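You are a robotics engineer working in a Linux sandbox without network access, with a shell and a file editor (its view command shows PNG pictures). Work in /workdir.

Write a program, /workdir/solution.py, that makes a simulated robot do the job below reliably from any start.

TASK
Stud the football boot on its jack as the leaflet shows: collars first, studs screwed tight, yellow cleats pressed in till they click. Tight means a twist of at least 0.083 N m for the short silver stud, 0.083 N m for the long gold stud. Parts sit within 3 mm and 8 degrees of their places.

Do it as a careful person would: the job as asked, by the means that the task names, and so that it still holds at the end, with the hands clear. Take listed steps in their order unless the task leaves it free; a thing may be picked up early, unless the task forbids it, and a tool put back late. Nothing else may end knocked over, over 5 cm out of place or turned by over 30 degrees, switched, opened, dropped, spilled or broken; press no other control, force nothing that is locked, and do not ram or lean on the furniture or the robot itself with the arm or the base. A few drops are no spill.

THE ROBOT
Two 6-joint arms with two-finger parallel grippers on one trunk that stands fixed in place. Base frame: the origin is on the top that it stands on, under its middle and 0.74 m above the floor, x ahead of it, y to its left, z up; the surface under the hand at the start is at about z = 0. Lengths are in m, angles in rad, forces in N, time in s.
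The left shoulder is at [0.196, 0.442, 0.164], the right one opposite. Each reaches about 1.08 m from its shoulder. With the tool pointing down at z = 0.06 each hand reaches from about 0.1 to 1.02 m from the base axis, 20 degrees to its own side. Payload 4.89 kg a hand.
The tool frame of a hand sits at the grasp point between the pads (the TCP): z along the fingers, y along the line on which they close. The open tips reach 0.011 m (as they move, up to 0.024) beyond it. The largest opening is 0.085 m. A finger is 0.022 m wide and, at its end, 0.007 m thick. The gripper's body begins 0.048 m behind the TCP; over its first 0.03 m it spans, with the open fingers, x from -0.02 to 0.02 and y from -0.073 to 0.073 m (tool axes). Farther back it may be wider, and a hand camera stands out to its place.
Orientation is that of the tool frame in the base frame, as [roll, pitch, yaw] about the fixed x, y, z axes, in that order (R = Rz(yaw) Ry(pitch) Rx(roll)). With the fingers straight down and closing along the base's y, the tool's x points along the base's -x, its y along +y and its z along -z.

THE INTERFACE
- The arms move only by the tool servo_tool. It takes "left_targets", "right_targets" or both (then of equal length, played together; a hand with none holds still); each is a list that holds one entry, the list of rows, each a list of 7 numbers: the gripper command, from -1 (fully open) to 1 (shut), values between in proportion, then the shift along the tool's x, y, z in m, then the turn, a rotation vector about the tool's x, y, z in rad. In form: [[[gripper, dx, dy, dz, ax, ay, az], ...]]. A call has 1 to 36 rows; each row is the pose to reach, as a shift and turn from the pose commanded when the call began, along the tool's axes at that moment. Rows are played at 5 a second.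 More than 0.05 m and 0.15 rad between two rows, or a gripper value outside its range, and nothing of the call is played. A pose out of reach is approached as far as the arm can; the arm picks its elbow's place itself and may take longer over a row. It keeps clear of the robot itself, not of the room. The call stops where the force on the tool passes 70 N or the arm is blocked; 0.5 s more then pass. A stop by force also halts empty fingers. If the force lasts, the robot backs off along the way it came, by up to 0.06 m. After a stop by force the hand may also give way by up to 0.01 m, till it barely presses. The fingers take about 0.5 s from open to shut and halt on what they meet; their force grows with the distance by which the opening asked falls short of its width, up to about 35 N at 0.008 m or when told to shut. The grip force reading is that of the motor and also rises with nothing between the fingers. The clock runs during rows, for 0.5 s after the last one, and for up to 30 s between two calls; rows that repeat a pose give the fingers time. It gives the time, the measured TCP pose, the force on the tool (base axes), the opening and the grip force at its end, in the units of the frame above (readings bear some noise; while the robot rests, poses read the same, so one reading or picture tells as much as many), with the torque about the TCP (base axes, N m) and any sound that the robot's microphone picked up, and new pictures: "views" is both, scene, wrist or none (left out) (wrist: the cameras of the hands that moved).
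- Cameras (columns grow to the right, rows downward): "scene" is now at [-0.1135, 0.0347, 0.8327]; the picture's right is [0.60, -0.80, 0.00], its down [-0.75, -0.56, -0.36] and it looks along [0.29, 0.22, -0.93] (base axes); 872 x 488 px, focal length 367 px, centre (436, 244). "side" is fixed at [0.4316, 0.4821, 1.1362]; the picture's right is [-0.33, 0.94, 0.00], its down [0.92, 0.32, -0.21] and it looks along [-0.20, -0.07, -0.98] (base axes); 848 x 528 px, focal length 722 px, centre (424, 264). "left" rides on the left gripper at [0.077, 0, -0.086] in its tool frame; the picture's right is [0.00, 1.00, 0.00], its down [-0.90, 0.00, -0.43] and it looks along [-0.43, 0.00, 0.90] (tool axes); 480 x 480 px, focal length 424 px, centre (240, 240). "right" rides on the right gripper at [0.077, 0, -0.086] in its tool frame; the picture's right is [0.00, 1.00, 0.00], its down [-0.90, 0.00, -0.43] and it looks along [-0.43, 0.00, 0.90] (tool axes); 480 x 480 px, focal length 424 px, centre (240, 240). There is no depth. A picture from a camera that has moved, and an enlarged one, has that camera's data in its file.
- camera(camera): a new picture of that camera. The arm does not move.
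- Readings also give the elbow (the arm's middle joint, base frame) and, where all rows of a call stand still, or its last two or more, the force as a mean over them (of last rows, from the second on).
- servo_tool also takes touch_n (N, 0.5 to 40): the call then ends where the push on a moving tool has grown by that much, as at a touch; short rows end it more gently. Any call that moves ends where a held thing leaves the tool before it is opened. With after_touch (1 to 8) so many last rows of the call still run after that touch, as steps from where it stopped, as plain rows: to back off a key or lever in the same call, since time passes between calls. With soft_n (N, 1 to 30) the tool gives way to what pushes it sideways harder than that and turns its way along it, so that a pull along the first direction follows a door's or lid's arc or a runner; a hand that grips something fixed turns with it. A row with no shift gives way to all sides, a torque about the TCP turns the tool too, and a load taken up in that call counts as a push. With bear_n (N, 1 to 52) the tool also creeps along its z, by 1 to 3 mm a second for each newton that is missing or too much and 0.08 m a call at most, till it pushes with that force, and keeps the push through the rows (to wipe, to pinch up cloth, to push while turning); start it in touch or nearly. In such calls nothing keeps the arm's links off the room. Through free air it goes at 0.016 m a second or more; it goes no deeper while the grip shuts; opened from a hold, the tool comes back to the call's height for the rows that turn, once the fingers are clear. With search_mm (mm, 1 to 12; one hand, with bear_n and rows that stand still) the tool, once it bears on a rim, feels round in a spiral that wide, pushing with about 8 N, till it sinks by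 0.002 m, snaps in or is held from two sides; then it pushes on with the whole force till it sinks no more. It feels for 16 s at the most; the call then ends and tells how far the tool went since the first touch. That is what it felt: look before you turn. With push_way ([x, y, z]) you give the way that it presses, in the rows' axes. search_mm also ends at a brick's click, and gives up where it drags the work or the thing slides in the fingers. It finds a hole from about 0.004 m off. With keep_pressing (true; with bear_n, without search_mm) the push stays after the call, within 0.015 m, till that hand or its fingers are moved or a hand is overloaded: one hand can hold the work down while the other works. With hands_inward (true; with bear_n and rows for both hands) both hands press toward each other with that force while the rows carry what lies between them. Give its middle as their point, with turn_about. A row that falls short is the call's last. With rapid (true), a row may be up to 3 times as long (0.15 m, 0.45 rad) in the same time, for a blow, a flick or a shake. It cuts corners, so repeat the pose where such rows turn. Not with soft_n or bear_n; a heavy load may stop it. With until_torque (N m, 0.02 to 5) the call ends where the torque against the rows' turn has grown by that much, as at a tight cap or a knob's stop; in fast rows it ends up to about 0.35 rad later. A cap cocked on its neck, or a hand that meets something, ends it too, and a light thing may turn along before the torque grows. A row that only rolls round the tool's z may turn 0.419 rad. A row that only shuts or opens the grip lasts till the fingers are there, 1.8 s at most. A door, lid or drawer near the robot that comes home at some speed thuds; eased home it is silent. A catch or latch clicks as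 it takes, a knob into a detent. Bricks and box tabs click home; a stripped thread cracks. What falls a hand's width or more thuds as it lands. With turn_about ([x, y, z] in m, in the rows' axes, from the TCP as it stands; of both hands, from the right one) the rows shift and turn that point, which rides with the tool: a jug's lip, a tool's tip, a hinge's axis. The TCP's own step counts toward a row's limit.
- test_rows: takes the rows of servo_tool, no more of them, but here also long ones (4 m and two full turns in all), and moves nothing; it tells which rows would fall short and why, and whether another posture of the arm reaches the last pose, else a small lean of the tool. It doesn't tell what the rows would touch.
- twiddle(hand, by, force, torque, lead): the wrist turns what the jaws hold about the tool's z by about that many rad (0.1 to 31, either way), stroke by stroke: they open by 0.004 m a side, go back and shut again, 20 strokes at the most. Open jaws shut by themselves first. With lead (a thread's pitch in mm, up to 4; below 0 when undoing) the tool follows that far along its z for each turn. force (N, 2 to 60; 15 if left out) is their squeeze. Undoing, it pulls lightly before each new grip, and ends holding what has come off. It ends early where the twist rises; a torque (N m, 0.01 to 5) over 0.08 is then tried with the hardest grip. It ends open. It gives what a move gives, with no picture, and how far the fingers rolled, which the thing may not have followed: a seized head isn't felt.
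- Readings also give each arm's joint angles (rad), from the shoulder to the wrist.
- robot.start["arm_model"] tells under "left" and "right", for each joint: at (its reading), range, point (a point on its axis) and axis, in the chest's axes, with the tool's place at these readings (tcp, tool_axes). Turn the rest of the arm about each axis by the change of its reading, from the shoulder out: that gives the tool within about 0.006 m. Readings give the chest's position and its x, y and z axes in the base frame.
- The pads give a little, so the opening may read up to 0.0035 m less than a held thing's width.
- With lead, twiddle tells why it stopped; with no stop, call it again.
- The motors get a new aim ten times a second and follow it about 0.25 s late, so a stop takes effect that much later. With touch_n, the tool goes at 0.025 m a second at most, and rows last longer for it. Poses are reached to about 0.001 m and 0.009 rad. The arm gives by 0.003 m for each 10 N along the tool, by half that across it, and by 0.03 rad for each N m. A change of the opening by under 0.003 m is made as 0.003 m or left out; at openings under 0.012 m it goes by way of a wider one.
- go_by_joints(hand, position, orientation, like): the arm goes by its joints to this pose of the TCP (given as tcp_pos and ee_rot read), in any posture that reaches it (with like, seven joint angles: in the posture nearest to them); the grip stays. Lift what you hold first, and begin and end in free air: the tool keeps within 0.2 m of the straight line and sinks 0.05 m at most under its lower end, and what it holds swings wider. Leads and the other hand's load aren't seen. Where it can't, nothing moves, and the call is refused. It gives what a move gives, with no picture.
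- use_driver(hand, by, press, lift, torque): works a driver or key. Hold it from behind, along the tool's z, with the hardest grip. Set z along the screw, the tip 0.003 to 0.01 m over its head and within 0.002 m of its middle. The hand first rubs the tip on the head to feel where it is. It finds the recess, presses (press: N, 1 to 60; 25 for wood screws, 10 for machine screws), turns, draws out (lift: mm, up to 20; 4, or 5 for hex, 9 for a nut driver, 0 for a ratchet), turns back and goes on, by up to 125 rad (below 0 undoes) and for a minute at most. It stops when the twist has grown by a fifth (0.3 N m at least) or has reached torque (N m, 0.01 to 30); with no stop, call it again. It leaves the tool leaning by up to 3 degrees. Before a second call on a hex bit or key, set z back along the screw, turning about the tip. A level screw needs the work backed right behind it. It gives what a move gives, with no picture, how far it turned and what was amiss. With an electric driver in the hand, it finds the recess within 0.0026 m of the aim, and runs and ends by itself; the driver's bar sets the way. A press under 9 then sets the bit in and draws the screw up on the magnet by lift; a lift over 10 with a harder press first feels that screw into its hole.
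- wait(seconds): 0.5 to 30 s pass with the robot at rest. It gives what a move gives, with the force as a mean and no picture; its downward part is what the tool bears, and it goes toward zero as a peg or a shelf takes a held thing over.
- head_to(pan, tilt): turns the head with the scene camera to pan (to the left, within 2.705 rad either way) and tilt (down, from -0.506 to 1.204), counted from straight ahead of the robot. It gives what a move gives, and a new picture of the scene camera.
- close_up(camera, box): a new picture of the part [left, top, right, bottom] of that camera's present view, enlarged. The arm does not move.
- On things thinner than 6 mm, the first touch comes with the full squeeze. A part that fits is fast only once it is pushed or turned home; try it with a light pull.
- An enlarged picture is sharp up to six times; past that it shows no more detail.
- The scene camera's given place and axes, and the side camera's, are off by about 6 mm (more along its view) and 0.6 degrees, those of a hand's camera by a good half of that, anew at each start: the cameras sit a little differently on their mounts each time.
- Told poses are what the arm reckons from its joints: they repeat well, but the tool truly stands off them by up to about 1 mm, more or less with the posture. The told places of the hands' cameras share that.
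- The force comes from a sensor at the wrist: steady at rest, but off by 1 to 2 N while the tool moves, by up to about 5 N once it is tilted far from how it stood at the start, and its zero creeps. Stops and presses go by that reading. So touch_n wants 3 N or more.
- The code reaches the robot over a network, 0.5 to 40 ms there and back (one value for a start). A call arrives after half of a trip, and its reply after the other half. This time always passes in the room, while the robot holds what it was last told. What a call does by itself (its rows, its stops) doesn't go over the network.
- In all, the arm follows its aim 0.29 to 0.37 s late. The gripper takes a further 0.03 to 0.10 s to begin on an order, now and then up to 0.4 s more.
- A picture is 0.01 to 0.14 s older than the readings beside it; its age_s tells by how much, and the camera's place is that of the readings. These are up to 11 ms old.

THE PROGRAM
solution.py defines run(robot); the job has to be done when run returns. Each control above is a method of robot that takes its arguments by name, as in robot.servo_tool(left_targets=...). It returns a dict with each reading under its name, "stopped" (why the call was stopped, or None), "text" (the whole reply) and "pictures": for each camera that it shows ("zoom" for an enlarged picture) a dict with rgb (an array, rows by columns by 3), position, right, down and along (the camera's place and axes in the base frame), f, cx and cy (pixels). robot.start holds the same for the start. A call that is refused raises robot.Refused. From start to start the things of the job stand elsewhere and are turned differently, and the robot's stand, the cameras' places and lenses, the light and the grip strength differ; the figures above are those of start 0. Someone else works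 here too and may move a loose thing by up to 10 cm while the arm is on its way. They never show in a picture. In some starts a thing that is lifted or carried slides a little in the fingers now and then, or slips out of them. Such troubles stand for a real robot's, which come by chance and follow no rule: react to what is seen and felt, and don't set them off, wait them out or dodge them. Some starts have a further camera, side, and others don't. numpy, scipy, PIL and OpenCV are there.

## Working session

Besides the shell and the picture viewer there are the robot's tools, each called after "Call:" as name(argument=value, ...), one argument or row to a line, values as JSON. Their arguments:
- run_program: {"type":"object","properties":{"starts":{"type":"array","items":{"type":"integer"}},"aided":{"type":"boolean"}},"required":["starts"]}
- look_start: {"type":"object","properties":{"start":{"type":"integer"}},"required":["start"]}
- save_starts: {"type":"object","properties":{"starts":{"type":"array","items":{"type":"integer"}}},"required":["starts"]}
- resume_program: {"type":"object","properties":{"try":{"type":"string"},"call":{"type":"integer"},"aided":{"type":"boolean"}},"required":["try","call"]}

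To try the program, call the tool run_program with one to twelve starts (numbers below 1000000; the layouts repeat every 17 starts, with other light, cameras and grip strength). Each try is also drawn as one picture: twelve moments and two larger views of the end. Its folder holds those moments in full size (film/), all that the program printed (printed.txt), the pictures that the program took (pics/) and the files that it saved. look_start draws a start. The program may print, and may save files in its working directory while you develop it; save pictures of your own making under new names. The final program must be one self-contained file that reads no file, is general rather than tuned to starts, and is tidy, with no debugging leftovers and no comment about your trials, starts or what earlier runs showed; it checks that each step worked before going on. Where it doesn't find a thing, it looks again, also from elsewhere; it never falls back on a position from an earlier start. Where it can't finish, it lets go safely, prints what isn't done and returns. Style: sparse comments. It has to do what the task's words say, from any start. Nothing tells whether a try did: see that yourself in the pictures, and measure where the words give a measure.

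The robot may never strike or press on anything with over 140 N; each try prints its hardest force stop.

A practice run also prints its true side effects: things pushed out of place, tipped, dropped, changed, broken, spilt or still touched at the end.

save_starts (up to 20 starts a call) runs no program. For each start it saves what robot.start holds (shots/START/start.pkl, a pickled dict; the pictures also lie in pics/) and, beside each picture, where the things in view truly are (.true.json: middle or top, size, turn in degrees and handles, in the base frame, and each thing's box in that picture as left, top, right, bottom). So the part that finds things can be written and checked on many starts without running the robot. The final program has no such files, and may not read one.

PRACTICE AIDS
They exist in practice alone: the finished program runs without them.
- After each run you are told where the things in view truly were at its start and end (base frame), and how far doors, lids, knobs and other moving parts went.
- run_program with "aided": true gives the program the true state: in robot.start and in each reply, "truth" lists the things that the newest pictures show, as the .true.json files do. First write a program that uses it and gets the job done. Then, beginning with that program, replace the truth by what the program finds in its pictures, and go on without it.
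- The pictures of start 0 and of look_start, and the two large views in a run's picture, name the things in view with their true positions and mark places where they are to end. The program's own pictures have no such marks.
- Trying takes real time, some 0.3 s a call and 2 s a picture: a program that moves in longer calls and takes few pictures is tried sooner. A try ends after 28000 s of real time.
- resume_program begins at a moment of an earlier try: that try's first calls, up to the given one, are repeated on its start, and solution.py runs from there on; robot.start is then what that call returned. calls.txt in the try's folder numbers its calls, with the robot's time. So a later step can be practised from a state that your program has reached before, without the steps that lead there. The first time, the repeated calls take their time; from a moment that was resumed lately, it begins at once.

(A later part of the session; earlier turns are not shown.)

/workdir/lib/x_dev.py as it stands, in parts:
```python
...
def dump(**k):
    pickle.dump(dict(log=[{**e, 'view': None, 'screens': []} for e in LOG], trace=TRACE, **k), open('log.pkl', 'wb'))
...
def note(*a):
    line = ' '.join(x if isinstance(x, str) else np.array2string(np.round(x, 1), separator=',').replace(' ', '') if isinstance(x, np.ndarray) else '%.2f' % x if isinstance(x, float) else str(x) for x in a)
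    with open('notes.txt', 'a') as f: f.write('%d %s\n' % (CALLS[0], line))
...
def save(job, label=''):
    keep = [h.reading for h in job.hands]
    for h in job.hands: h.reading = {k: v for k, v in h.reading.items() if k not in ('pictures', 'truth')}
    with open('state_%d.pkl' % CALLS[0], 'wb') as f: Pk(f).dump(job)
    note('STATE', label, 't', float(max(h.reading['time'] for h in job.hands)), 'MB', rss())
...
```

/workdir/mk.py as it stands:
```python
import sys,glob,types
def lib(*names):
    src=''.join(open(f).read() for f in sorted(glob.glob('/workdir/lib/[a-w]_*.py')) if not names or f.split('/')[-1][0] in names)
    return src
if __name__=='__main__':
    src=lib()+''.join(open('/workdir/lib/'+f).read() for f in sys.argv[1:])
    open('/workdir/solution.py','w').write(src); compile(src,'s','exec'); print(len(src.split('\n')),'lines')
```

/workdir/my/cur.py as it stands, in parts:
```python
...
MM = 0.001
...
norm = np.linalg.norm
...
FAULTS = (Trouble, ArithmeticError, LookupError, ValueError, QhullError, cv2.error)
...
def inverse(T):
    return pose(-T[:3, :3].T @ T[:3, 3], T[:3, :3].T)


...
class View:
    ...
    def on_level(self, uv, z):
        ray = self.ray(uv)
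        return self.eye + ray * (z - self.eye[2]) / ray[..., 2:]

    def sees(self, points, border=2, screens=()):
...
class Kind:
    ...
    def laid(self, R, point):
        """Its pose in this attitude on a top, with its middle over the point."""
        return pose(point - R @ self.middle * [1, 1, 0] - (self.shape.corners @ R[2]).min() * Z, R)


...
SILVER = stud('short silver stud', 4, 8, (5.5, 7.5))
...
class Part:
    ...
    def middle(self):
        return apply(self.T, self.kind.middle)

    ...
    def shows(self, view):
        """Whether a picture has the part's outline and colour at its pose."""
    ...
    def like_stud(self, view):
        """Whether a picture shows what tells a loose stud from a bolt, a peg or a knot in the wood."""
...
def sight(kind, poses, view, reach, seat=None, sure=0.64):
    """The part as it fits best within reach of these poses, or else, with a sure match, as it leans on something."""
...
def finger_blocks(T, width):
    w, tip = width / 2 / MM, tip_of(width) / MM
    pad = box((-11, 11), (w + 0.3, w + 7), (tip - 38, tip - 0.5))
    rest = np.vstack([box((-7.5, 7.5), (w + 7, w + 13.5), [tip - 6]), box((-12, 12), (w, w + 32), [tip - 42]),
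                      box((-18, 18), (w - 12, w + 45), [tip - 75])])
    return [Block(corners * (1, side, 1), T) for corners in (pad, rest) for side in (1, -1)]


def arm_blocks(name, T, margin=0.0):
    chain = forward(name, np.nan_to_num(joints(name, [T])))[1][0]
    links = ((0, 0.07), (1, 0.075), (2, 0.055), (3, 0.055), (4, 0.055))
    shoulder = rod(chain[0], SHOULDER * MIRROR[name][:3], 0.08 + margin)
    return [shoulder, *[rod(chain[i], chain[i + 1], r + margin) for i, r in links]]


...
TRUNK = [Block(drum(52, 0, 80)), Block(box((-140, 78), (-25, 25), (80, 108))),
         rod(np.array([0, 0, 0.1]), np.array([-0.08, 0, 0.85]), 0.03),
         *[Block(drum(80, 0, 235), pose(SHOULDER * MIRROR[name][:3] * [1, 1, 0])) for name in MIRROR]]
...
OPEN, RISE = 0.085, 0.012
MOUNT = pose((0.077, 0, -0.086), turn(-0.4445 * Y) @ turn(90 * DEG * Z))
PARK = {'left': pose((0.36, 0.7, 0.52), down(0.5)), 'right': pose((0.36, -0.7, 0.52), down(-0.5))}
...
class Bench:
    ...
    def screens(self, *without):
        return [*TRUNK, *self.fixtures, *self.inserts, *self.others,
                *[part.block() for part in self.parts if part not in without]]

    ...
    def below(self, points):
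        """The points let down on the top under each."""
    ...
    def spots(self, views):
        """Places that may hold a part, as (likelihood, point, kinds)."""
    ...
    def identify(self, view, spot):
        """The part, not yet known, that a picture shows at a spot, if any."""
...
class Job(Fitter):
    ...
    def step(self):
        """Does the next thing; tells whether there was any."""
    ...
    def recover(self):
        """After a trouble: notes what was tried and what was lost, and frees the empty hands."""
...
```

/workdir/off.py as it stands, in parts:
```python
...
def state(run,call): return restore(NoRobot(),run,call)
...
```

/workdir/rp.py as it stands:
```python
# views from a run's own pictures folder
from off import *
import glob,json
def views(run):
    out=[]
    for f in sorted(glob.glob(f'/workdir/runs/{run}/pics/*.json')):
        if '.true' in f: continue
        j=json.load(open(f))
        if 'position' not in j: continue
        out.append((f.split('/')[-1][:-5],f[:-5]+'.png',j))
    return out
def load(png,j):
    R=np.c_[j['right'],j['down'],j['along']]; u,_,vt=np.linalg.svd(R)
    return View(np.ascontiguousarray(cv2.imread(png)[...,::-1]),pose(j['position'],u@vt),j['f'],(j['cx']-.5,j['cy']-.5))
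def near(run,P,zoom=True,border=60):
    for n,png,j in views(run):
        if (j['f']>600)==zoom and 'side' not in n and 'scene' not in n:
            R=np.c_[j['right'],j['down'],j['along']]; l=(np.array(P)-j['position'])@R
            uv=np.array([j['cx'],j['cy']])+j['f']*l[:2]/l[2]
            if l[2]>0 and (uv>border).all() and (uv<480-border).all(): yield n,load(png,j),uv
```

View /workdir/my/a.png

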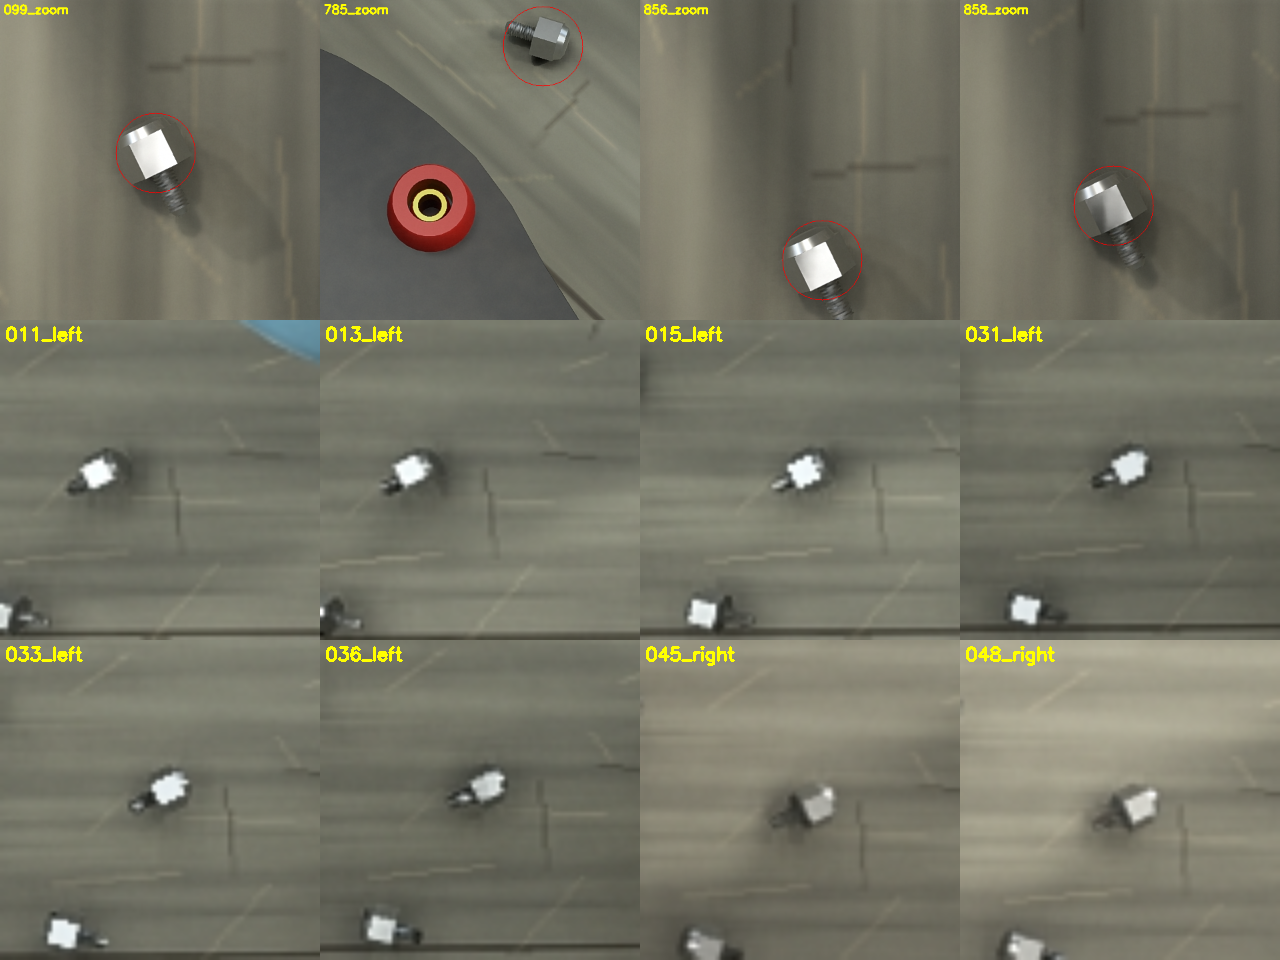

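```bash
cd /workdir && cat lib/c_parts.py lib/b_view.py; cat dg3.py
```

```text
# ------------------------------------------------------------------- parts
# Each part's frame has z up as it sits on the boot, and its origin on the face it sits on.

class Kind:
    """rests: its attitudes on a flat top; stages: the leans by which it is turned the right way up;
    jaws: the lines on which it is held true; core: the stretch of its axis for the pads to cover;
    depth: how far it reaches into or over its seat."""

    def __init__(self, name, count, shape, rests, stages, jaws, core, depth):
        self.name, self.count, self.shape, self.core, self.depth = name, count, shape, np.array(core) * MM, depth * MM
        self.stages = [turn(lean * DEG * X) for lean in stages]
        self.rests = [turn(yaw * DEG * Z) @ turn(tilt * DEG) for tilt, step in rests for yaw in range(0, 360, step)]
        self.jaws = ring(1, 0, jaws)
        self.spread = [2 * MM, 2 * MM, 0, *[0.2 * (len(stages) > 1)] * 2, 0.1]
        self.middle = (shape.corners.min(0) + shape.corners.max(0)) / 2

    def laid(self, R, point):
        """Its pose in this attitude on a top, with its middle over the point."""
        return pose(point - R @ self.middle * [1, 1, 0] - (self.shape.corners @ R[2]).min() * Z, R)


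def stud(name, count, length, core):
    shape = Solid([[ring(7.5, 0, 6), ring(7.5, length, 6)],
                   [ring(6.2, length), ring(5.4, length + 2.3), ring(1.9, length + 3.4)],
                   [ring(2.3, 0, 16), ring(2.3, -9.1, 16), ring(1.5, -10.6, 16)]])
    return Kind(name, count, shape, [(90 * X, 8), (0 * X, 70), (180 * X, 70)], [90], 12, core, 10.6)


SILVER = stud('short silver stud', 4, 8, (5.5, 7.5))
GOLD = stud('long gold stud', 2, 13, (8, 12))
CLEAT = Kind('yellow cleat', 2, Solid([[oblong(20, 8.5, 0), oblong(19.4, 7.4, 8), oblong(14, 3, 12)],
                                       [oblong(12, 3.8, 0), oblong(12, 3.8, -3.9), oblong(9.6, 2.1, -5.7)]]),
             [(90 * X, 8), (90 * Y, 10), (0 * X, 16), (180 * X, 16)], [90], 4, (7, 8), 5.7)
COLLAR = Kind('red collar', 6, Solid([[ring(9.8, 0), ring(8.15, 7)]], rims=[(ring(5, 7), Z), (ring(5, 0), -Z)]),
              [(0 * X, 360), (180 * X, 360), (30 * X, 20), (103 * X, 12)], [30, 103], 24, (4.5, 7), 4.1)
KINDS, STUDS = (COLLAR, SILVER, GOLD, CLEAT), (SILVER, GOLD)


class Part:
    def __init__(self, kind, T, seat=None):
        self.kind, self.T, self.seat = kind, T, seat

    def middle(self):
        return apply(self.T, self.kind.middle)

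    def stages(self):
        return [R for R in self.kind.stages if R[2, 2] > self.T[2, 2] + 0.3]

    def twins(self):
        """Its poses that look the same, where it stands on its head."""
        step = {COLLAR: 30, CLEAT: 180}.get(self.kind, 60) if self.T[2, 2] < -0.9 else 180
        return rolled(self.T, np.arange(0, 180, step) * DEG)

    def block(self):
        return Block(self.kind.shape.corners, self.T)

    def outline(self, view):
        """The points on the edges of its body that a picture should show; none if most are hidden."""
        points = self.kind.shape.edges(apply(inverse(self.T), view.eye))[0]
        points = apply(self.T, points[points[:, 2] > -0.1 * MM])
        seen = view.sees(points)
        return points[seen & (seen.mean() > 0.5)]

    def shows(self, view):
        """Whether a picture has the part's outline and colour at its pose."""
        view, shape, centre = view.around(self.middle(), 0.02, 0.3 * MM), self.kind.shape, apply(self.T, 4 * MM * Z)
        points = self.outline(view)
        if not len(points):
            return False
        colours = sample(tones(view.rgb), view.project(centre + 0.75 * (points - centre)))
        red, (pale, yellow) = np.median(colours[:, 1]), np.quantile(colours[:, 2], (0.3, 0.8))
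        plain = (pale if abs(self.T[2, 2]) < 0.5 else yellow) < 0.2
        least, coloured = {COLLAR: (0.72, red > 0.15),
                           CLEAT: (0.7, yellow > 0.05 and red < 0.22),
                           GOLD: (0.66, yellow > 0.2 and red < 0.25),
                           SILVER: (0.53, plain and red < 0.12)}[self.kind]
        fit = match(shape, self.T, view)
        beside = np.mean([match(shape, shifted(self.T, step), view) for step in ring(1.5 * MM, 0, 5)])
        self.stat = (fit, fit - beside, red, yellow, pale)  # DEV
        return coloured and fit > max(least, min(beside + 0.09, 0.88))

    def like_stud(self, view):
        """Whether a picture shows what tells a loose stud from a bolt, a peg or a knot in the wood."""
        if self.T[2, 2] < -0.9:
            near = view.around(self.middle(), 0.02, 0.3 * MM)
            fit, askew = (match(self.kind.shape, T, near) for T in rolled(self.T, [0, 30 * DEG]))
            if fit + 2 * (fit - askew) > 0.81:
                return True
        return (self.cornered if self.T[2, 2] > 0.9 else self.threaded)(view)

    def cornered(self, view):
        """Whether a picture shows the six corners round the dome."""
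        top = self.kind.shape.corners[norm(self.kind.shape.corners[:, :2], axis=1) > 7 * MM, 2].max()
        grey = np.log(view.colours(apply(self.T, ring(6.9 * MM, top, 72))) + 20).mean(1).reshape(6, 12)
        flats = grey[:, 5:8].mean(1)
        return abs(np.median(grey[:, [11, 0, 1]].mean(1) - (flats + np.roll(flats, 1)) / 2)) > 0.28

    def threaded(self, view):
        """Whether a picture shows ribs all along the shank, and not beside it."""
        axis = self.T[:3, 2]
        side = unit(np.cross(axis, view.eye - self.T[:3, 3]))
        along, ribs = np.arange(-9, -1.25, 0.1)[:, None] * axis + 2 * np.cross(side, axis), []
        for offset in (0, -5, 5):
            points = self.T[:3, 3] + (along + (offset + np.linspace(-1.2, 1.2, 5))[:, None, None] * side) * MM
            grey = np.log(view.colours(points).mean(-1) + 20)
            fine = ndimage.gaussian_filter1d(grey, 1) - ndimage.gaussian_filter1d(grey, 4)
            ribs.append(abs(np.diff(fine))[:, :76].reshape(5, 4, 19).mean((0, 2)).min())
        return ribs[0] > 0.006 + 1.3 * min(ribs[1:])


def sight(kind, poses, view, reach, seat=None, sure=0.64):
    """The part as it fits best within reach of these poses, or else, with a sure match, as it leans on something."""
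    quality, T = locate(kind.shape, poses, view, reach, kind.spread)
    if seat is None and quality > 0.5 and abs(T[2, 2]) < 0.6 and not Part(kind, T).shows(view):
        poses = [T, *[pose(T[:3, 3], turn(lean) @ T[:3, :3]) for lean in ring(0.3, 0, 6)]]
        quality, leaning = locate(kind.shape, poses, view, 0.003, [2 * MM, 2 * MM, 0, 0.1, 0.1, 0.1])
        T = leaning if quality > sure else T
    return Part(kind, T, seat)


# ---------------------------------------------------------------- pictures

class View:
    """A picture, the pose of its camera (x right, y down, z along) and the blocks that hide things from it."""

    def __init__(self, rgb, T, f, centre, screens=()):
        self.rgb, self.T, self.f, self.centre, self.screens = rgb, T, f, np.array(centre, float), list(screens)
        self.eye = T[:3, 3]
        self._slopes = None

    def depth(self, points):
        return (points - self.eye) @ self.T[:3, 2]

    def project(self, points):
        local = (points - self.eye) @ self.T[:3, :3]
        return self.centre + self.f * local[..., :2] / np.maximum(local[..., 2:], MM)

    def ray(self, uv):
        flat = (np.asarray(uv, float) - self.centre) / self.f
        return flat @ self.T[:3, :2].T + self.T[:3, 2]

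    def on_level(self, uv, z):
        ray = self.ray(uv)
        return self.eye + ray * (z - self.eye[2]) / ray[..., 2:]

    def sees(self, points, border=2, screens=()):
        uv = self.project(points)
        seen = ((uv >= border) & (uv < np.array(self.rgb.shape[1::-1]) - 1 - border)).all(-1)
        points = points + 2 * MM * unit(self.eye - points)
        for block in (*self.screens, *screens):
            if seen.any():
                seen[seen] = ~block.hides(points[seen], self.eye)
        return seen

    def colours(self, points):
        return sample(self.rgb, self.project(points)).astype(float)

    def around(self, point, radius, pixel):
        """The part of the picture round a point, rescaled to so many metres a pixel there."""
        f = self.depth(point) / pixel
        k, half = f / self.f, int(radius / pixel)
        shift = half - k * self.project(point)
        rgb = cv2.GaussianBlur(self.rgb, (0, 0), 0.4 / k) if k < 0.9 else self.rgb
        rgb = cv2.warpAffine(rgb, np.c_[k * np.eye(2), shift], (2 * half, 2 * half),
                             flags=cv2.INTER_CUBIC, borderMode=cv2.BORDER_REPLICATE)
        return View(rgb, self.T, f, k * self.centre + shift, self.screens)

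    def slopes(self):
        if self._slopes is None:
            self._slopes = gradients(self.rgb)
        return self._slopes


def tones(rgb, blur=1.0):
    """Log brightness, redness and yellowness."""
    mix = np.float32([[0.3, 0.5, 0.2], [0.7, -0.7, 0], [0.3, 0.3, -0.6]])
    return np.log(cv2.GaussianBlur(rgb.astype(np.float32), (0, 0), blur) + 20) @ mix.T


def gradients(rgb):
    image = tones(rgb)
    return [cv2.Sobel(image, -1, *d, scale=1 / 8) for d in ((1, 0), (0, 1))]


def sample(image, uv):
    uv = np.asarray(uv, np.float32)
    grid = uv.reshape(-1, uv.shape[-2] if uv.ndim > 2 else 1, 2)
    values = cv2.remap(image, grid, None, cv2.INTER_LINEAR, borderMode=cv2.BORDER_REPLICATE)
    return values.reshape(uv.shape[:-1] + image.shape[2:])


def edge_strength(across, along, signed):
    """0 to 1: how clearly the gradients show an edge that runs the expected way."""
    a, b = (across ** 2).sum(-1), (along ** 2).sum(-1)
    size = np.sqrt(a) * (a / (a + 3 * b + 1e-9))
    if signed:
        size = size * (across[..., 0] > 0)
    return size / (size + 0.015)


# ------------------------------------------------------------------ shapes

def ring(radius, z, n=24):
    a = np.arange(n) * 2 * np.pi / n
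    return np.c_[radius * np.cos(a), radius * np.sin(a), np.full(n, z)]


def oblong(length, width, z):
    return np.array([(i * length / 2, j * width / 2, z) for i, j in ((1, 1), (-1, 1), (-1, -1), (1, -1))])


def dots(a, b, step):
    n = max(1, round(norm(b - a) / step))
    return [np.r_[a + (b - a) * (i + 0.5) / n, unit(b - a)] for i in range(n)]


class Outline:
    """Lines (corners in mm) seen from above; a signed one is darker on its left."""

    def __init__(self, lines, step=0.7, signed=True, closed=True):
        rows = np.array([d for line in lines for a, b in zip(line, [*line[1:], *line[:closed]])
                         for d in dots(np.array(a, float), np.array(b, float), step)])
        self.points, self.tangents, self.signed = rows[:, :3] * MM, rows[:, 3:], signed

    def edges(self, eye):
        return self.points, self.tangents


class Solid:
    """A union of convex pieces (corners in mm), with further rims drawn on its faces."""
    signed = False

    def __init__(self, pieces, rims=(), step=0.7):
        hulls = [ConvexHull(np.vstack(piece)) for piece in pieces]
        self.planes = [np.unique(h.equations.round(5), axis=0) * [1, 1, 1, MM] for h in hulls]
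        self.corners = np.vstack([h.points[h.vertices] for h in hulls]) * MM
        rows = []
        for hull in hulls:
            for i, j in zip(np.repeat(range(hull.nsimplex), 3), hull.neighbors.ravel()):
                n, m = hull.equations[[i, j], :3]
                if i < j and n @ m < 0.9999:
                    a, b = hull.points[np.intersect1d(*hull.simplices[[i, j]])]
                    rows += [np.r_[d, n, m, n @ m < 0.92] for d in dots(a, b, step)]
        for rim, n in rims:
            rows += [np.r_[d, n, n, 1] for a, b in zip(rim, np.roll(rim, 1, 0)) for d in dots(a, b, step)]
        rows = np.array(rows)
        self.points, self.tangents = rows[:, :3] * MM, rows[:, 3:6]
        self.normals, self.sharp = rows[:, 6:12].reshape(-1, 2, 3), rows[:, 12] > 0

    def hides(self, points, eye):
        hidden = np.zeros(len(points), bool)
        for planes in self.planes:
            start = points @ planes[:, :3].T + planes[:, 3] + 0.05 * MM
            rate = (eye - points) @ planes[:, :3].T + 1e-12
            t = -start / rate
            hidden |= np.where(rate < 0, t, 0).max(1).clip(0) < np.where(rate > 0, t, 1).min(1)
        return hidden

    def edges(self, eye):
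        facing = (np.einsum('nkc,nc->nk', self.normals, eye - self.points) > 0).sum(1)
        chosen = np.flatnonzero((facing == 1) | (facing == 2) & self.sharp)
        chosen = chosen[~self.hides(self.points[chosen], eye)]
        return self.points[chosen], self.tangents[chosen]


def drawn(shape, T, view):
    """The shape's visible edge points: in space, in the picture, their normals there and weights."""
    points, tangents = shape.edges(apply(inverse(T), view.eye))
    points, tangents = apply(T, points), tangents @ T[:3, :3].T
    uv = view.project(points)
    run = view.project(points + MM * tangents) - uv
    seen = view.sees(points)
    normal = unit(run[seen] + 1e-9) @ np.array([[0, 1], [-1, 0]])
    return points[seen], uv[seen], normal, norm(run[seen], axis=1) * view.depth(points[seen]) / view.f / MM


def profile(view, uv, normal, offsets, signed):
    spots = uv[:, None] + offsets[:, None] * normal[:, None]
    du, dv = (sample(s, spots) for s in view.slopes())
    nu, nv = normal.T[:, :, None, None]
    return edge_strength(du * nu + dv * nv, dv * nu - du * nv, signed)


def match(shape, T, view):
    """0 to 1: how much of the shape's outline the picture shows at this pose."""
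    _, uv, normal, weight = drawn(shape, T, view)
    if len(uv) < 8:
        return 0.0
    return np.average(profile(view, uv, normal, np.array([-0.5, 0.5]), shape.signed).max(1), weights=weight)


def evidence(shape, T, view):
    """Like match, but counts for more the longer the outline that it explains."""
    return (match(shape, T, view) - 0.4) * drawn(shape, T, view)[3].sum()


def refine(sights, T, spread, axes=np.eye(3), reaches=(4, 3, 2, 2)):
    """Moves a pose till the edges of each (shape, view) lie on those in the picture.

    spread: how far the pose may be off, along and about the given axes."""
    spread, moved = np.maximum(spread, 1e-9), np.zeros(6)
    for reach in reaches:
        offsets, rows = np.arange(-reach, reach + 0.1, 0.5), []
        for shape, view in sights:
            points, uv, normal, weight = drawn(shape, T, view)
            if len(uv) < 4:
                continue
            strength = profile(view, uv, normal, offsets, shape.signed)
            k = (strength * (1 - 0.25 * (offsets / reach) ** 2))[:, 1:-1].argmax(1) + 1
            raw = strength / (1 - strength)
            low, peak, high = (raw[np.arange(len(k)), k + d] for d in (-1, 0, 1))
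            found = offsets[k] + np.clip(0.25 * (high - low) / np.maximum(2 * peak - low - high, 1e-6), -0.5, 0.5)
            pull = np.c_[normal, -(normal * (uv - view.centre)).sum(1) / view.f] @ view.T[:3, :3].T @ axes
            pull *= view.f / view.depth(points)[:, None]
            rows.append(np.c_[pull, np.cross((points - T[:3, 3]) @ axes, pull), found,
                              weight * (peak / (1 + peak)) ** 2])
        if not rows:
            break
        rows = np.vstack(rows)
        J, found, step = rows[:, :6] * spread, rows[:, 6], np.zeros(6)
        for _ in range(4):
            weight = rows[:, 7] / (1 + ((found - J @ step) / (0.3 * reach)) ** 2)
            step = np.linalg.solve(J.T * weight @ J + np.eye(6), J.T * weight @ found - moved)
        moved += step
        step = step * spread
        T = pose(T[:3, 3] + axes @ step[:3], turn(axes @ step[3:]) @ T[:3, :3])
    return T


def search(shape, poses, view, reach):
    """Tries each pose at all shifts of up to reach pixels; gives (score, pose, pixel shift), the best first."""
    du, dv = view.slopes()
    ways = 24 if shape.signed else 12
    maps = []
    for a in np.arange(ways) * np.pi / 12:
        c, s = np.float32([np.cos(a), np.sin(a)])
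        strength = edge_strength(du * c + dv * s, dv * c - du * s, shape.signed)
        maps.append(np.pad(cv2.GaussianBlur(strength, (0, 0), 0.8), reach))
    windows = np.lib.stride_tricks.sliding_window_view(np.array(maps), (2 * reach + 1,) * 2, (1, 2))
    results, unscreened = [], View(view.rgb, view.T, view.f, view.centre)
    for T in poses:
        _, uv, normal, weight = drawn(shape, T, unscreened)
        if len(uv) < 8:
            continue
        way = np.rint(np.arctan2(normal[:, 1], normal[:, 0]) * 12 / np.pi).astype(int) % ways
        u, v = np.rint(uv).astype(int).T
        score = np.tensordot(np.float32(weight), windows[way, v, u], 1) - 0.25 * weight.sum()
        best = np.unravel_index(score.argmax(), score.shape)
        results.append((float(score[best]), T, np.array(best[::-1]) - reach))
    return sorted(results, key=lambda r: -r[0])


def slid(T, view, shift):
    """The pose moved on its level so that it shifts by so many pixels in the picture."""
    return pose(view.on_level(view.project(T[:3, 3]) + shift, T[2, 3]), T[:3, :3])


def locate(shape, poses, view, reach, spread):
    """The best fit within reach of any of these poses, as (match, pose)."""
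    near = view.around(poses[0][:3, 3], 0.024 + reach, 0.3 * MM)
    starts = []
    for _, T, shift in search(shape, poses, near, int(reach / (0.3 * MM))):
        if len(starts) < 2 or len(starts) < 4 and all(gap(T, P)[1] > 0.5 for P in starts):
            starts.append(slid(T, near, shift))
    if not starts:
        return 0.0, poses[0]
    fits = [refine([(shape, near)], T, spread, reaches=(3, 2, 6, 4, 3, 2)) for T in starts]
    T = max(fits, key=lambda fit: evidence(shape, fit, near))
    T = refine([(shape, view.around(T[:3, 3], 0.024, 0.15 * MM))], T, np.multiply(spread, 0.5), reaches=(3, 2, 2))
    return match(shape, T, near), T
# the lying-only guess for studs on the looks that found nothing
from off import *
import glob,sys,re
for run in sys.argv[1:]:
    d=pics(run); st=sorted(int(f.split('_')[-1][:-4]) for f in glob.glob(f'runs/{run}/state_*.pkl'))
    b=state(run,st[6]).bench; b.parts=[]
    lines=[l.split() for l in open(f'runs/{run}/notes.txt')]
    skip={int(w[0]) for w in lines if w[1] in('recheck','hold','seat','found')}
    n=0
    for e in d['log']:
        if e['box'] is None or e['truth'] is None or e['call']<45 or e['call'] in skip or e['opening']<.001 and e['call']<70: continue
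        v=e['v']; v.screens+=b.screens(); c=np.array([240.,240])
        for z in (.124,.022,.014,.006):
            spot=v.on_level(c,z)
            if abs(b.below(spot)[2]+.006-z)<.003: break
        n+=1
        for kind in STUDS:
            p=sight(kind,[kind.laid(R,b.below(spot)) for R in kind.rests if abs(R[2,2])<.5],v,.011,None,.77)
            if p.shows(v) and p.like_stud(v):
                b.settle(p,v); axis=apply(p.T,np.outer((-.7*kind.depth,0,8*MM),Z))
                T=[(norm(np.array(t['centre'])-p.middle()),t['name'],t['tilt']) for t in e['truth'] if 'centre' in t]
                print(run,e['call'],kind.name[:7],(p.middle()/MM).round(),np.round(p.stat,2),'in fixture' if any(k.distance(axis).min()<-MM for k in b.fixtures) else '',min(T or [0]),flush=True)
    print(run,n,'blank looks',flush=True)
```

```bash
cd /workdir && cat > lib/x_t3.py <<'EOF'

import traceback
def run(robot):
    job = Job(robot)
    try:
        while CALLS[0] < LIMIT:
            save(job)
            try:
                if not job.step(): break
            except FAULTS as t:
                note('TROUBLE', str(t)[:90]); note(traceback.format_exc()[-900:]); job.recover()
    except Exception:
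        traceback.print_exc()
    print('troubles', job.troubles, 'calls', CALLS[0]); dump()
LIMIT = 750
EOF
python3 mk.py x_dev.py x_t3.py
```

```text
2064 lines
```

Call:
run_program(
  starts=[125,127],
  aided=true,
)

```text
start 125: the program ran to its end; ended at 1303 s after 815 calls; force stops 0; side effects: none; picture: runs/044_start125/film.png
truly, at the start (base frame, m): red stud collar middle [0.306, 0.404, 0.012], turned -92.0 degrees; red stud collar middle [0.308, 0.452, 0.012], turned -97.0 degrees; red stud collar middle [0.306, 0.491, 0.012], turned -83.0 degrees; red stud collar middle [0.345, 0.39, 0.02], turned -90.0 degrees; red stud collar middle [0.345, 0.44, 0.02], turned -90.0 degrees; red stud collar middle [0.345, 0.49, 0.02], turned -90.0 degrees; short silver stud middle [0.286, 0.098, 0.006], turned 74.0 degrees; short silver stud middle [0.239, 0.127, 0.006], turned -64.0 degrees; short silver stud middle [0.135, 0.005, 0.006], turned -78.0 degrees; short silver stud middle [0.208, 0.061, 0.006], turned -43.0 degrees; long gold stud middle [0.403, 0.092, 0.006], turned -122.0 degrees; long gold stud middle [0.588, -0.049, 0.006], turned -27.0 degrees; yellow cleat middle [0.45, 0.034, 0.004], turned 79.0 degrees; yellow cleat middle [0.366, -0.156, 0.004], turned -46.0 degrees; leaflet middle [0.59, 0.219, 0.133], turned -89.0 degrees
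truly, at the end (base frame, m): red stud collar middle [0.378, 0.124, 0.122], turned 132.0 degrees; red stud collar middle [0.329, 0.174, 0.122], turned -46.0 degrees; red stud collar middle [0.335, 0.124, 0.122], turned -157.0 degrees; red stud collar middle [0.338, 0.284, 0.122], turned -74.0 degrees; red stud collar middle [0.381, 0.174, 0.122], turned -13.0 degrees; red stud collar middle [0.372, 0.284, 0.122], turned -94.0 degrees; short silver stud middle [0.285, -0.039, 0.016], turned 104.0 degrees; short silver stud middle [0.381, 0.174, 0.125], turned 111.0 degrees; short silver stud middle [0.285, 0.01, 0.016], turned 150.0 degrees; short silver stud middle [0.329, 0.174, 0.125], turned -67.0 degrees; long gold stud middle [0.345, 0.01, 0.019], turned -31.0 degrees; yellow cleat middle [0.405, -0.015, 0.019], turned -90.0 degrees; yellow cleat middle [0.405, -0.065, 0.019], turned -90.0 degrees; leaflet middle [0.59, 0.219, 0.133], turned -89.0 degrees
troubles 0 calls 815

start 127: the program ran to its end; ended at 1364 s after 797 calls; force stops 0; side effects: none; picture: runs/044_start127/film.png
truly, at the start (base frame, m): red stud collar middle [0.332, 0.354, 0.016], turned -95.0 degrees; red stud collar middle [0.335, 0.39, 0.02], turned -90.0 degrees; red stud collar middle [0.348, 0.442, 0.016], turned -90.0 degrees; red stud collar middle [0.395, 0.34, 0.02], turned -90.0 degrees; red stud collar middle [0.376, 0.383, 0.012], turned -73.0 degrees; red stud collar middle [0.395, 0.44, 0.02], turned -90.0 degrees; short silver stud middle [0.209, 0.091, 0.006], turned 10.0 degrees; short silver stud middle [0.283, -0.237, 0.006], turned -43.0 degrees; short silver stud middle [0.275, -0.195, 0.006], turned 87.0 degrees; short silver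 stud middle [0.355, -0.189, 0.006], turned -107.0 degrees; long gold stud middle [0.223, -0.173, 0.006], turned 8.0 degrees; long gold stud middle [0.511, -0.194, 0.006], turned 165.0 degrees; yellow cleat middle [0.542, -0.016, 0.004], turned 115.0 degrees; yellow cleat middle [0.619, -0.067, 0.004], turned 152.0 degrees; leaflet middle [0.586, 0.238, 0.133], turned -97.0 degrees
truly, at the end (base frame, m): red stud collar middle [0.385, 0.074, 0.122], turned -95.0 degrees; red stud collar middle [0.431, 0.124, 0.122], turned 61.0 degrees; red stud collar middle [0.379, 0.124, 0.122], turned -8.0 degrees; red stud collar middle [0.388, 0.234, 0.122], turned -45.0 degrees; red stud collar middle [0.429, 0.074, 0.122], turned 174.0 degrees; red stud collar middle [0.421, 0.234, 0.122], turned -121.0 degrees; short silver stud middle [0.429, 0.074, 0.125], turned 108.0 degrees; short silver stud middle [0.379, 0.124, 0.125], turned -87.0 degrees; short silver stud middle [0.386, 0.074, 0.125], turned 75.0 degrees; short silver stud middle [0.335, -0.14, 0.016], turned 91.0 degrees; long gold stud middle [0.395, -0.04, 0.019], turned -164.0 degrees; long gold stud middle [0.396, -0.141, 0.019], turned -31.0 degrees; yellow cleat middle [0.455, -0.115, 0.019], turned -91.0 degrees; yellow cleat middle [0.455, -0.065, 0.019], turned -90.0 degrees; leaflet middle [0.586, 0.238, 0.133], turned -97.0 degrees; small brush wheel middle [0.395, -0.305, 0.017], turned -90.0 degrees
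troubles 0 calls 797
```

```bash
cd /workdir && grep -v STATE runs/044_start125/notes.txt | head -20 | cut -c1-120; awk '{printf "%s:%s:%s ", $1,$2,substr($4,1,2)}' runs/043_start125/calls.txt | cut -c1-3600; echo; cat runs/043_start125/printed.txt; cat runs/043_start125/pics/099_zoom.json
```

```text
61 fixtures 0.83 0.82 0.86
70 found yellow  [366.,-156.5,4.3] lean 90.00 False
72 found yellow  [450.,34.1,4.3] lean 90.00 False
73 found long go [402.8,92.1,6.5] lean 90.00 False
75 found long go [588.4,-49.,6.5] lean 90.00 False
77 found short s [286.1,97.6,6.5] lean 90.00 False
79 found short s [207.6,61.2,6.5] lean 90.00 False
81 found short s [134.7,5.4,6.5] lean 90.00 False
83 found short s [238.7,126.7,6.5] lean 90.00 False
86 found red col [306.1,404.2,11.5] lean 0.14 False
88 found red col [345.5,439.9,19.5] lean 0.16 False
90 found red col [345.3,490.1,19.5] lean 0.39 False
91 found red col [306.2,491.3,11.5] lean 0.81 False
92 found red col [307.7,451.9,11.5] lean 1.30 False
93 found red col [345.3,390.,19.5] lean 0.92 False
93 --- long gold stud [402.8,92.1,6.5] direct 0
97 recheck long go [82.,35.,15.,62.,54.] [-0.1,-0.3,-0.] 0.35
100 pick right cost 4.73 tilt 45.00 w 15.00 14.80 [-3.1,-3.,1.7]
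104 hold 0.83 [-0.,0.1,-0.] [0.2,-1.4,2.3] 14.80
104 seat 0.96 [-0.2,-0.3,0.]
1:4.9:se 2:7.2:se 3:9.8:se 4:11.6:se 5:11.7:cl 6:13.3:se 7:13.3:cl 8:13.3:cl 9:13.7:ca 10:14.9:se 11:14.9:ca 12:16.4:se 13:16.4:ca 14:18.4:se 15:18.5:ca 16:19.7:se 17:19.7:ca 18:21.2:se 19:21.2:ca 20:23.1:se 21:23.1:ca 22:24.3:se 23:24.3:ca 24:25.8:se 25:25.8:ca 26:27.9:se 27:27.9:ca 28:29.1:se 29:29.1:ca 30:30.6:se 31:30.6:ca 32:35.0:se 33:39.5:se 34:41.1:se 35:41.1:cl 36:43.0:se 37:43.0:cl 38:43.0:cl 39:43.3:ca 40:44.5:se 41:44.5:ca 42:46.0:se 43:46.0:ca 44:48.1:se 45:48.1:ca 46:49.3:se 47:49.4:ca 48:50.8:se 49:50.8:ca 50:53.5:se 51:53.5:ca 52:54.7:se 53:54.8:ca 54:56.2:se 55:56.2:ca 56:58.3:se 57:58.3:ca 58:59.5:se 59:59.6:ca 60:61.0:se 61:61.0:ca 62:72.8:se 63:72.8:cl 64:76.6:se 65:76.6:cl 66:79.3:se 67:79.3:cl 68:80.9:cl 69:84.7:se 70:84.7:cl 71:88.3:se 72:88.3:cl 73:89.8:cl 74:97.5:se 75:97.5:cl 76:102.0:se 77:102.0:cl 78:105.2:se 79:105.2:cl 80:108.5:se 81:108.5:cl 82:112.0:se 83:112.0:cl 84:120.2:se 85:123.6:se 86:123.6:cl 87:127.0:se 88:127.0:cl 89:130.3:se 90:130.3:cl 91:132.0:cl 92:133.9:cl 93:135.8:cl 94:139.9:se 95:139.9:cl 96:143.1:se 97:143.2:cl 98:146.6:se 99:146.6:cl 100:148.5:cl 101:153.0:se 102:153.0:cl 103:156.4:se 104:156.4:cl 105:160.1:se 106:160.1:cl 107:163.2:se 108:163.2:cl 109:166.4:se 110:166.4:cl 111:173.5:se 112:173.5:cl 113:177.4:se 114:177.4:cl 115:181.1:se 116:181.1:cl 117:182.9:cl 118:184.6:cl 119:186.4:cl 120:189.8:se 121:190.8:se 122:190.8:cl 123:194.4:se 124:194.4:cl 125:198.1:se 126:199.2:se 127:199.2:cl 128:202.8:se 129:203.8:se 130:203.8:cl 131:207.8:se 132:207.9:cl 133:210.6:se 134:210.6:cl 135:212.0:cl 136:217.1:se 137:217.1:ca 138:219.0:se 139:219.0:ca 140:221.1:se 141:221.1:ca 142:223.0:se 143:223.0:ca 144:225.3:se 145:226.3:se 146:226.3:ca 147:228.2:se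 148:228.2:ca 149:233.1:se 150:236.8:se 151:236.8:ca 152:238.6:se 153:238.7:ca 154:243.9:se 155:243.9:cl 156:247.1:se 157:247.1:cl 158:248.8:cl 159:252.0:se 160:252.1:cl 161:255.3:se 162:255.4:cl 163:260.0:se 164:260.1:cl 165:266.6:se 166:266.6:cl 167:270.8:se 168:270.8:cl 169:273.5:se 170:273.6:cl 171:276.5:se 172:276.5:cl 173:282.1:se 174:282.1:cl 175:285.0:se 176:285.1:cl 177:287.9:se 178:287.9:cl 179:296.5:se 180:302.3:se 181:302.3:cl 182:305.6:se 183:305.7:cl 184:337.3:se 185:368.7:se 186:378.9:se 187:382.7:se 188:382.7:cl 189:384.5:se 190:387.7:se 191:389.8:se 192:391.2:se 193:393.7:se 194:395.1:se 195:396.5:se 196:398.0:se 197:399.4:se 198:401.3:se 199:401.3:cl 200:408.1:se 201:409.7:se 202:416.1:se 203:416.1:cl 204:417.8:se 205:421.0:se 206:423.0:se 207:424.4:se 208:429.9:se 209:429.9:cl 210:431.4:se 211:432.6:se 212:434.1:se 213:435.3:se 214:436.7:se 215:438.2:se 216:438.2:cl 217:440.4:se 218:446.3:se 219:448.5:se 220:449.5:se 221:449.5:cl 222:451.3:se 223:452.3:se 224:455.6:se 225:457.2:se 226:458.4:se 227:463.2:se 228:464.2:se 229:464.2:cl 230:465.8:se 231:467.1:se 232:468.5:se 233:469.7:se 234:471.1:se 235:472.8:se 236:473.8:se 237:473.8:cl 238:478.6:se 239:478.6:cl 240:480.6:se 241:483.8:se 242:485.9:se 243:487.1:se 244:491.9:se 245:492.9:se 246:492.9:cl 247:494.6:se 248:495.8:se 249:497.2:se 250:498.5:se 251:499.9:se 252:501.5:se 253:501.5:cl 254:504.2:se 255:508.1:se 256:508.1:cl 257:510.1:se 258:513.4:se 259:515.0:se 260:516.2:se 261:522.4:se 262:525.3:se 263:526.7:se 264:528.1:se 265:529.5:se 266:531.0:se 267:532.0:se 268:533.9:se 269:533.9:cl 270:537.4:se 271:542.0:se 272:542.0:cl 273:543.5:se 274:546.8:se 275:548.6:se 276:549.8:se 277:550.9:se 278:556.9:se 279:556.9:cl 280:558.4:se 281:559.7:se 282:561.1:se 283:562.3:se 284:563.8:se 285:565.2:se 286:565.2:cl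 287:568.8:se 288:571.3:se 289:572.4:se 290:572.4:cl 291:574.6:se 292

Held up: no free way
Held up: no free way
Held up: no free way
Held up: no free way
Held up: no free way
Held up: no free way
Held up: the fingers missed a red collar
Not done: 1 of 4 short silver studs
{"position": [0.2378, 0.1314, 0.2656], "right": [1.0, 0.0017, 0.0001], "down": [0.0017, -1.0, 0.0074], "along": [0.0001, -0.0074, -1.0], "f": 1769.1, "cx": 225.4, "cy": 212.9, "age_s": 0.106}
```

```bash
cd /workdir && cat > dg.py <<'EOF'
from rp import *
job=state('044_start125',93); b=job.bench; 
P=np.array([.239,.127,.006])
b.parts=[p for p in b.parts if norm(p.middle()-P)>.01]
V={n:load(png,j) for n,png,j in views('043_start125') if 'scene' not in n and 'side' not in n and int(n.split('_')[0])<300}
print([n for n in V if 'zoom' not in n])
class D: pass
for n in ['099_zoom']:
    v=V[n]; v.screens+=b.screens(); spot=v.on_level(np.array([240.,240]),.006); print(spot)
    r=b.identify(v,spot); print(n,r and (r.kind.name,r.middle(),r.stat))
    for kind in (SILVER,):
        for poses in ([kind.laid(R,b.below(spot)) for R in kind.rests],[kind.laid(R,b.below(spot)) for R in kind.rests if abs(R[2,2])<.5]):
            p=sight(kind,poses,v,.011,None,.77); print(p.shows(v),p.like_stud(v),np.round(p.stat,2),p.middle(),p.T[:3,2])
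# where the close-ups looked
for n,v in V.items():
    if 'zoom' in n and int(n.split('_')[0])>60 and int(n.split('_')[0])<190: print(n,(v.on_level(np.array([240.,240]),.006)/MM).round()[:2],end=' ')
EOF
python3 dg.py
```

```text
['000_left', '000_right', '011_left', '013_left', '015_left', '018_left', '020_left', '022_left', '024_left', '027_left', '029_left', '031_left', '033_left', '036_left', '045_right', '048_right', '050_right', '052_right', '054_right', '057_right', '059_right', '061_right', '064_right', '066_right', '068_right', '070_right', '163_left', '166_left', '168_left', '170_left', '173_left', '175_left', '179_right', '181_right']
[0.2401 0.1254 0.006 ]
099_zoom None
False True [0.52 0.19 0.   0.06 0.01] [0.2401 0.1237 0.0065] [-0.4434  0.8963  0.    ]
False True [0.52 0.19 0.   0.06 0.01] [0.2401 0.1237 0.0065] [-0.4434  0.8963  0.    ]
073_zoom [ 227. -278.] 075_zoom [ 247. -376.] 078_zoom [ 330. -368.] 079_zoom [ 331. -381.] 082_zoom [ 369. -154.] 084_zoom [453.  39.] 085_zoom [404.  93.] 089_zoom [594. -54.] 091_zoom [287.  90.] 094_zoom [207.  58.] 096_zoom [136.   3.] 099_zoom [240. 125.] 103_zoom [302. 399.] 106_zoom [345. 441.] 108_zoom [348. 489.] 109_zoom [301. 485.] 110_zoom [304. 445.] 112_zoom [347. 386.] 114_zoom [319. 305.] 117_zoom [391. 298.] 119_zoom [383. 183.] 120_zoom [388. 166.] 123_zoom [321. 174.] 125_zoom [345. 165.] 127_zoom [283.   8.] 130_zoom [343.   9.] 132_zoom [497.   2.] 135_zoom [685.   5.] 137_zoom [ 496. -314.] 139_zoom [345. -88.] 140_zoom [282. -89.] 142_zoom [282. -36.] 143_zoom [345. -35.] 146_zoom [249. -15.] 149_zoom [242. -58.] 152_zoom [ 288. -230.] 155_zoom [ 144. -144.] 158_zoom [333. 123.] 160_zoom [376. 123.] 161_zoom [382. 194.] 183_zoom [398.  82.] 186_zoom [440.  39.] 187_zoom [413. 106.] 189_zoom [466.  43.]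 
```

```bash
cd /workdir && cat > dg.py <<'EOF'
from rp import *
job=state('044_start125',93); b=job.bench; 
P=np.array([.239,.127,.006])
b.parts=[p for p in b.parts if norm(p.middle()-P)>.01]
A=sorted([(int(n.split('_')[0]),n,png,j) for n,png,j in views('043_start125') if 'scene' not in n and 'side' not in n])
print(' '.join((n.split('_')[1][0] if 'zoom' not in n else '(%d,%d)'%tuple((load(png,j).on_level(np.array([240.,240]),.006)/MM).round()[:2])) for k,n,png,j in A if 160<k<235))
print([ (k,n[-5:],j['position']) for k,n,png,j in A if 160<k<235 and 'zoom' not in n])
vs=[]
for k,n,png,j in A:
    if 162<k<182 and 'zoom' not in n:
        v=load(png,j); T=v.T@inverse(MOUNT); name=n.split('_')[1]; o='left' if name=='right' else 'right'
        v.screens=[*finger_blocks(T,OPEN),*arm_blocks(name,T),*arm_blocks(o,PARK[o]),*TRUNK]; vs.append(v); print(n,v.sees(P[None]),v.sees(P[None],2,b.others+b.upper))
S=sorted(b.spots(vs),key=lambda s:-s[0])
for s in [s for s in S if SILVER in s[2]][:25]: print(round(s[0],2),(s[1]/MM).round(), '<<<' if norm(s[1]-P)<.015 else '')
print([(type(o).__name__,(o.low/MM).round(),(o.high/MM).round()) for o in b.others+b.skirts if norm((o.low+o.high)[:2]/2-P[:2])<.25])
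EOF
python3 dg.py
```

```text
(382,194) l l l l l l r r (398,82) (440,39) (413,106) (466,43) (291,86) (384,310) (599,-58) (381,-160) (365,-173) (316,-227) (199,67) (133,15) (139,-12) (6,-63) (-25,62) (369,-157) (284,-64)
[(163, '_left', [0.1912, 0.4619, 0.5796]), (166, '_left', [0.3629, 0.4622, 0.5798]), (168, '_left', [0.3614, 0.2456, 0.5793]), (170, '_left', [0.1916, 0.2457, 0.5791]), (173, '_left', [0.1923, 0.0283, 0.579]), (175, '_left', [0.3619, 0.0286, 0.5792]), (179, 'right', [0.361, -0.1867, 0.5799]), (181, 'right', [0.1904, -0.187, 0.5793])]
163_left [False] [False]
166_left [False] [False]
168_left [False] [False]
170_left [ True] [ True]
173_left [ True] [ True]
175_left [False] [False]
179_right [False] [False]
181_right [ True] [ True]
1.2 [ 228. -285.    6.] 
1.13 [235. 129.   6.] <<<
1.06 [ 246. -381.    6.] 
0.78 [384. 309.  17.] 
0.77 [ 334. -386.    6.] 
0.76 [394.  81.   6.] 
0.74 [280.  85.   6.] 
0.73 [391. 172.  17.] 
0.69 [195.  68.   6.] 
0.68 [314. 177.  17.] 
0.67 [316. 305.  17.] 
0.63 [601. -55.   6.] 
0.62 [409. 105.   6.] 
0.58 [ 380. -155.    6.] 
0.55 [576. -43.   6.] 
0.55 [329. 174.  17.] 
0.53 [334. 221.  17.] 
0.52 [ 389. -382.    6.] 
0.51 [127.  18.   6.] 
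0.51 [464.  34.   6.] 
0.5 [685. -10.   6.] 
0.48 [ 363. -170.    6.] 
0.47 [496.   9.   6.] 
0.47 [285.  10.  22.] 
0.47 [435.  39.  22.] 
[]
```

```bash
cd /workdir && cat > dg.py <<'EOF'
from rp import *
job=state('044_start125',93); b=job.bench; 
P=np.array([.239,.127,.006])
A=sorted([(int(n.split('_')[0]),n,png,j) for n,png,j in views('043_start125') if 'scene' not in n and 'side' not in n])
def w(n,png,j):
    if 'zoom' not in n: return n.split('_')[1][0]
    v=load(png,j); z=.124 if j['position'][2]>.33 else .006
    return '(%d,%d%s)'%(*(v.on_level(np.array([240.,240]),z)/MM).round()[:2],'^'*int(z>.1))
print(' '.join(w(n,png,j) for k,n,png,j in A if 550<k<1050))
EOF
python3 dg.py
```

```text
(346,-5) l l l l l l r r (329,188) (338,162) (383,274^) (330,276^) (385,189^) (394,165^) (422,-13) (391,-14) (393,-66) (424,-68) (430,37) (328,135^) (331,114^) (265,37) (225,-276) (249,-379) r (30,214) (96,18) (96,206) l (294,318) (294,278) (88,72) l (205,261) (196,192) (178,57) l (49,249) (256,361) (287,354) l (253,41) (370,44) (535,-27) l (415,311) (369,301^) (517,-70) l (313,173^) (365,270^) (373,219^) l (365,176^) (390,120^) (406,43) l l l l l l r r (350,162) (378,246) (645,-36^) (680,-122) (421,-113) (353,-90) (258,-112) (289,-123) (289,43) (446,203) (384,132^) (377,109^) (363,130^) (361,288^) (491,425) (369,365) l (78,250) (110,237) (90,147) l (345,168^) (143,115) (131,216) l l (361,314) (357,228) (483,27) l (264,352) (434,378) (365,270^) l (349,276^) (353,308) (414,31) l (348,150^) (320,47) (338,47) l (313,172^) (374,218^) (355,165) l l l l l l r r (339,198) (326,189) (364,300) (382,313) (424,264) (349,131^) (278,-84) (293,-107) (335,-388) (486,-341) (414,-357) (344,-211) (372,-216) (230,-357) (403,-414^) (500,-313) r (228,251) (234,149) (241,137) r (347,314) (125,175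) (144,76) l (360,321) (413,361) (395,48) l (289,301) (294,261) (231,315) l (420,374) (393,167^) (366,174^) l (182,272) (232,239) (176,257) l (293,304) (194,354) (294,261) l (78,268) (90,173) (111,261) l l l l l l r r (234,-244) (427,-356) (326,-427^) (60,15) (300,-81) (356,-101) (291,-48) (350,-20) (277,-22) (338,163^) (396,170) (371,220) (362,116^) (350,91^) (273,19) (288,-6) l (307,304) (295,319) (231,343) l (377,89^) (376,207^) (376,249^) l (199,-33) (255,-76) (271,-128) l (288,66) (429,40) (489,18) l (85,339) l (368,78^) (352,118^) l (384,160^) (680,-60) (424,43) l (390,121^) (375,189^) (350,276^) (288,6) (386,115)
```

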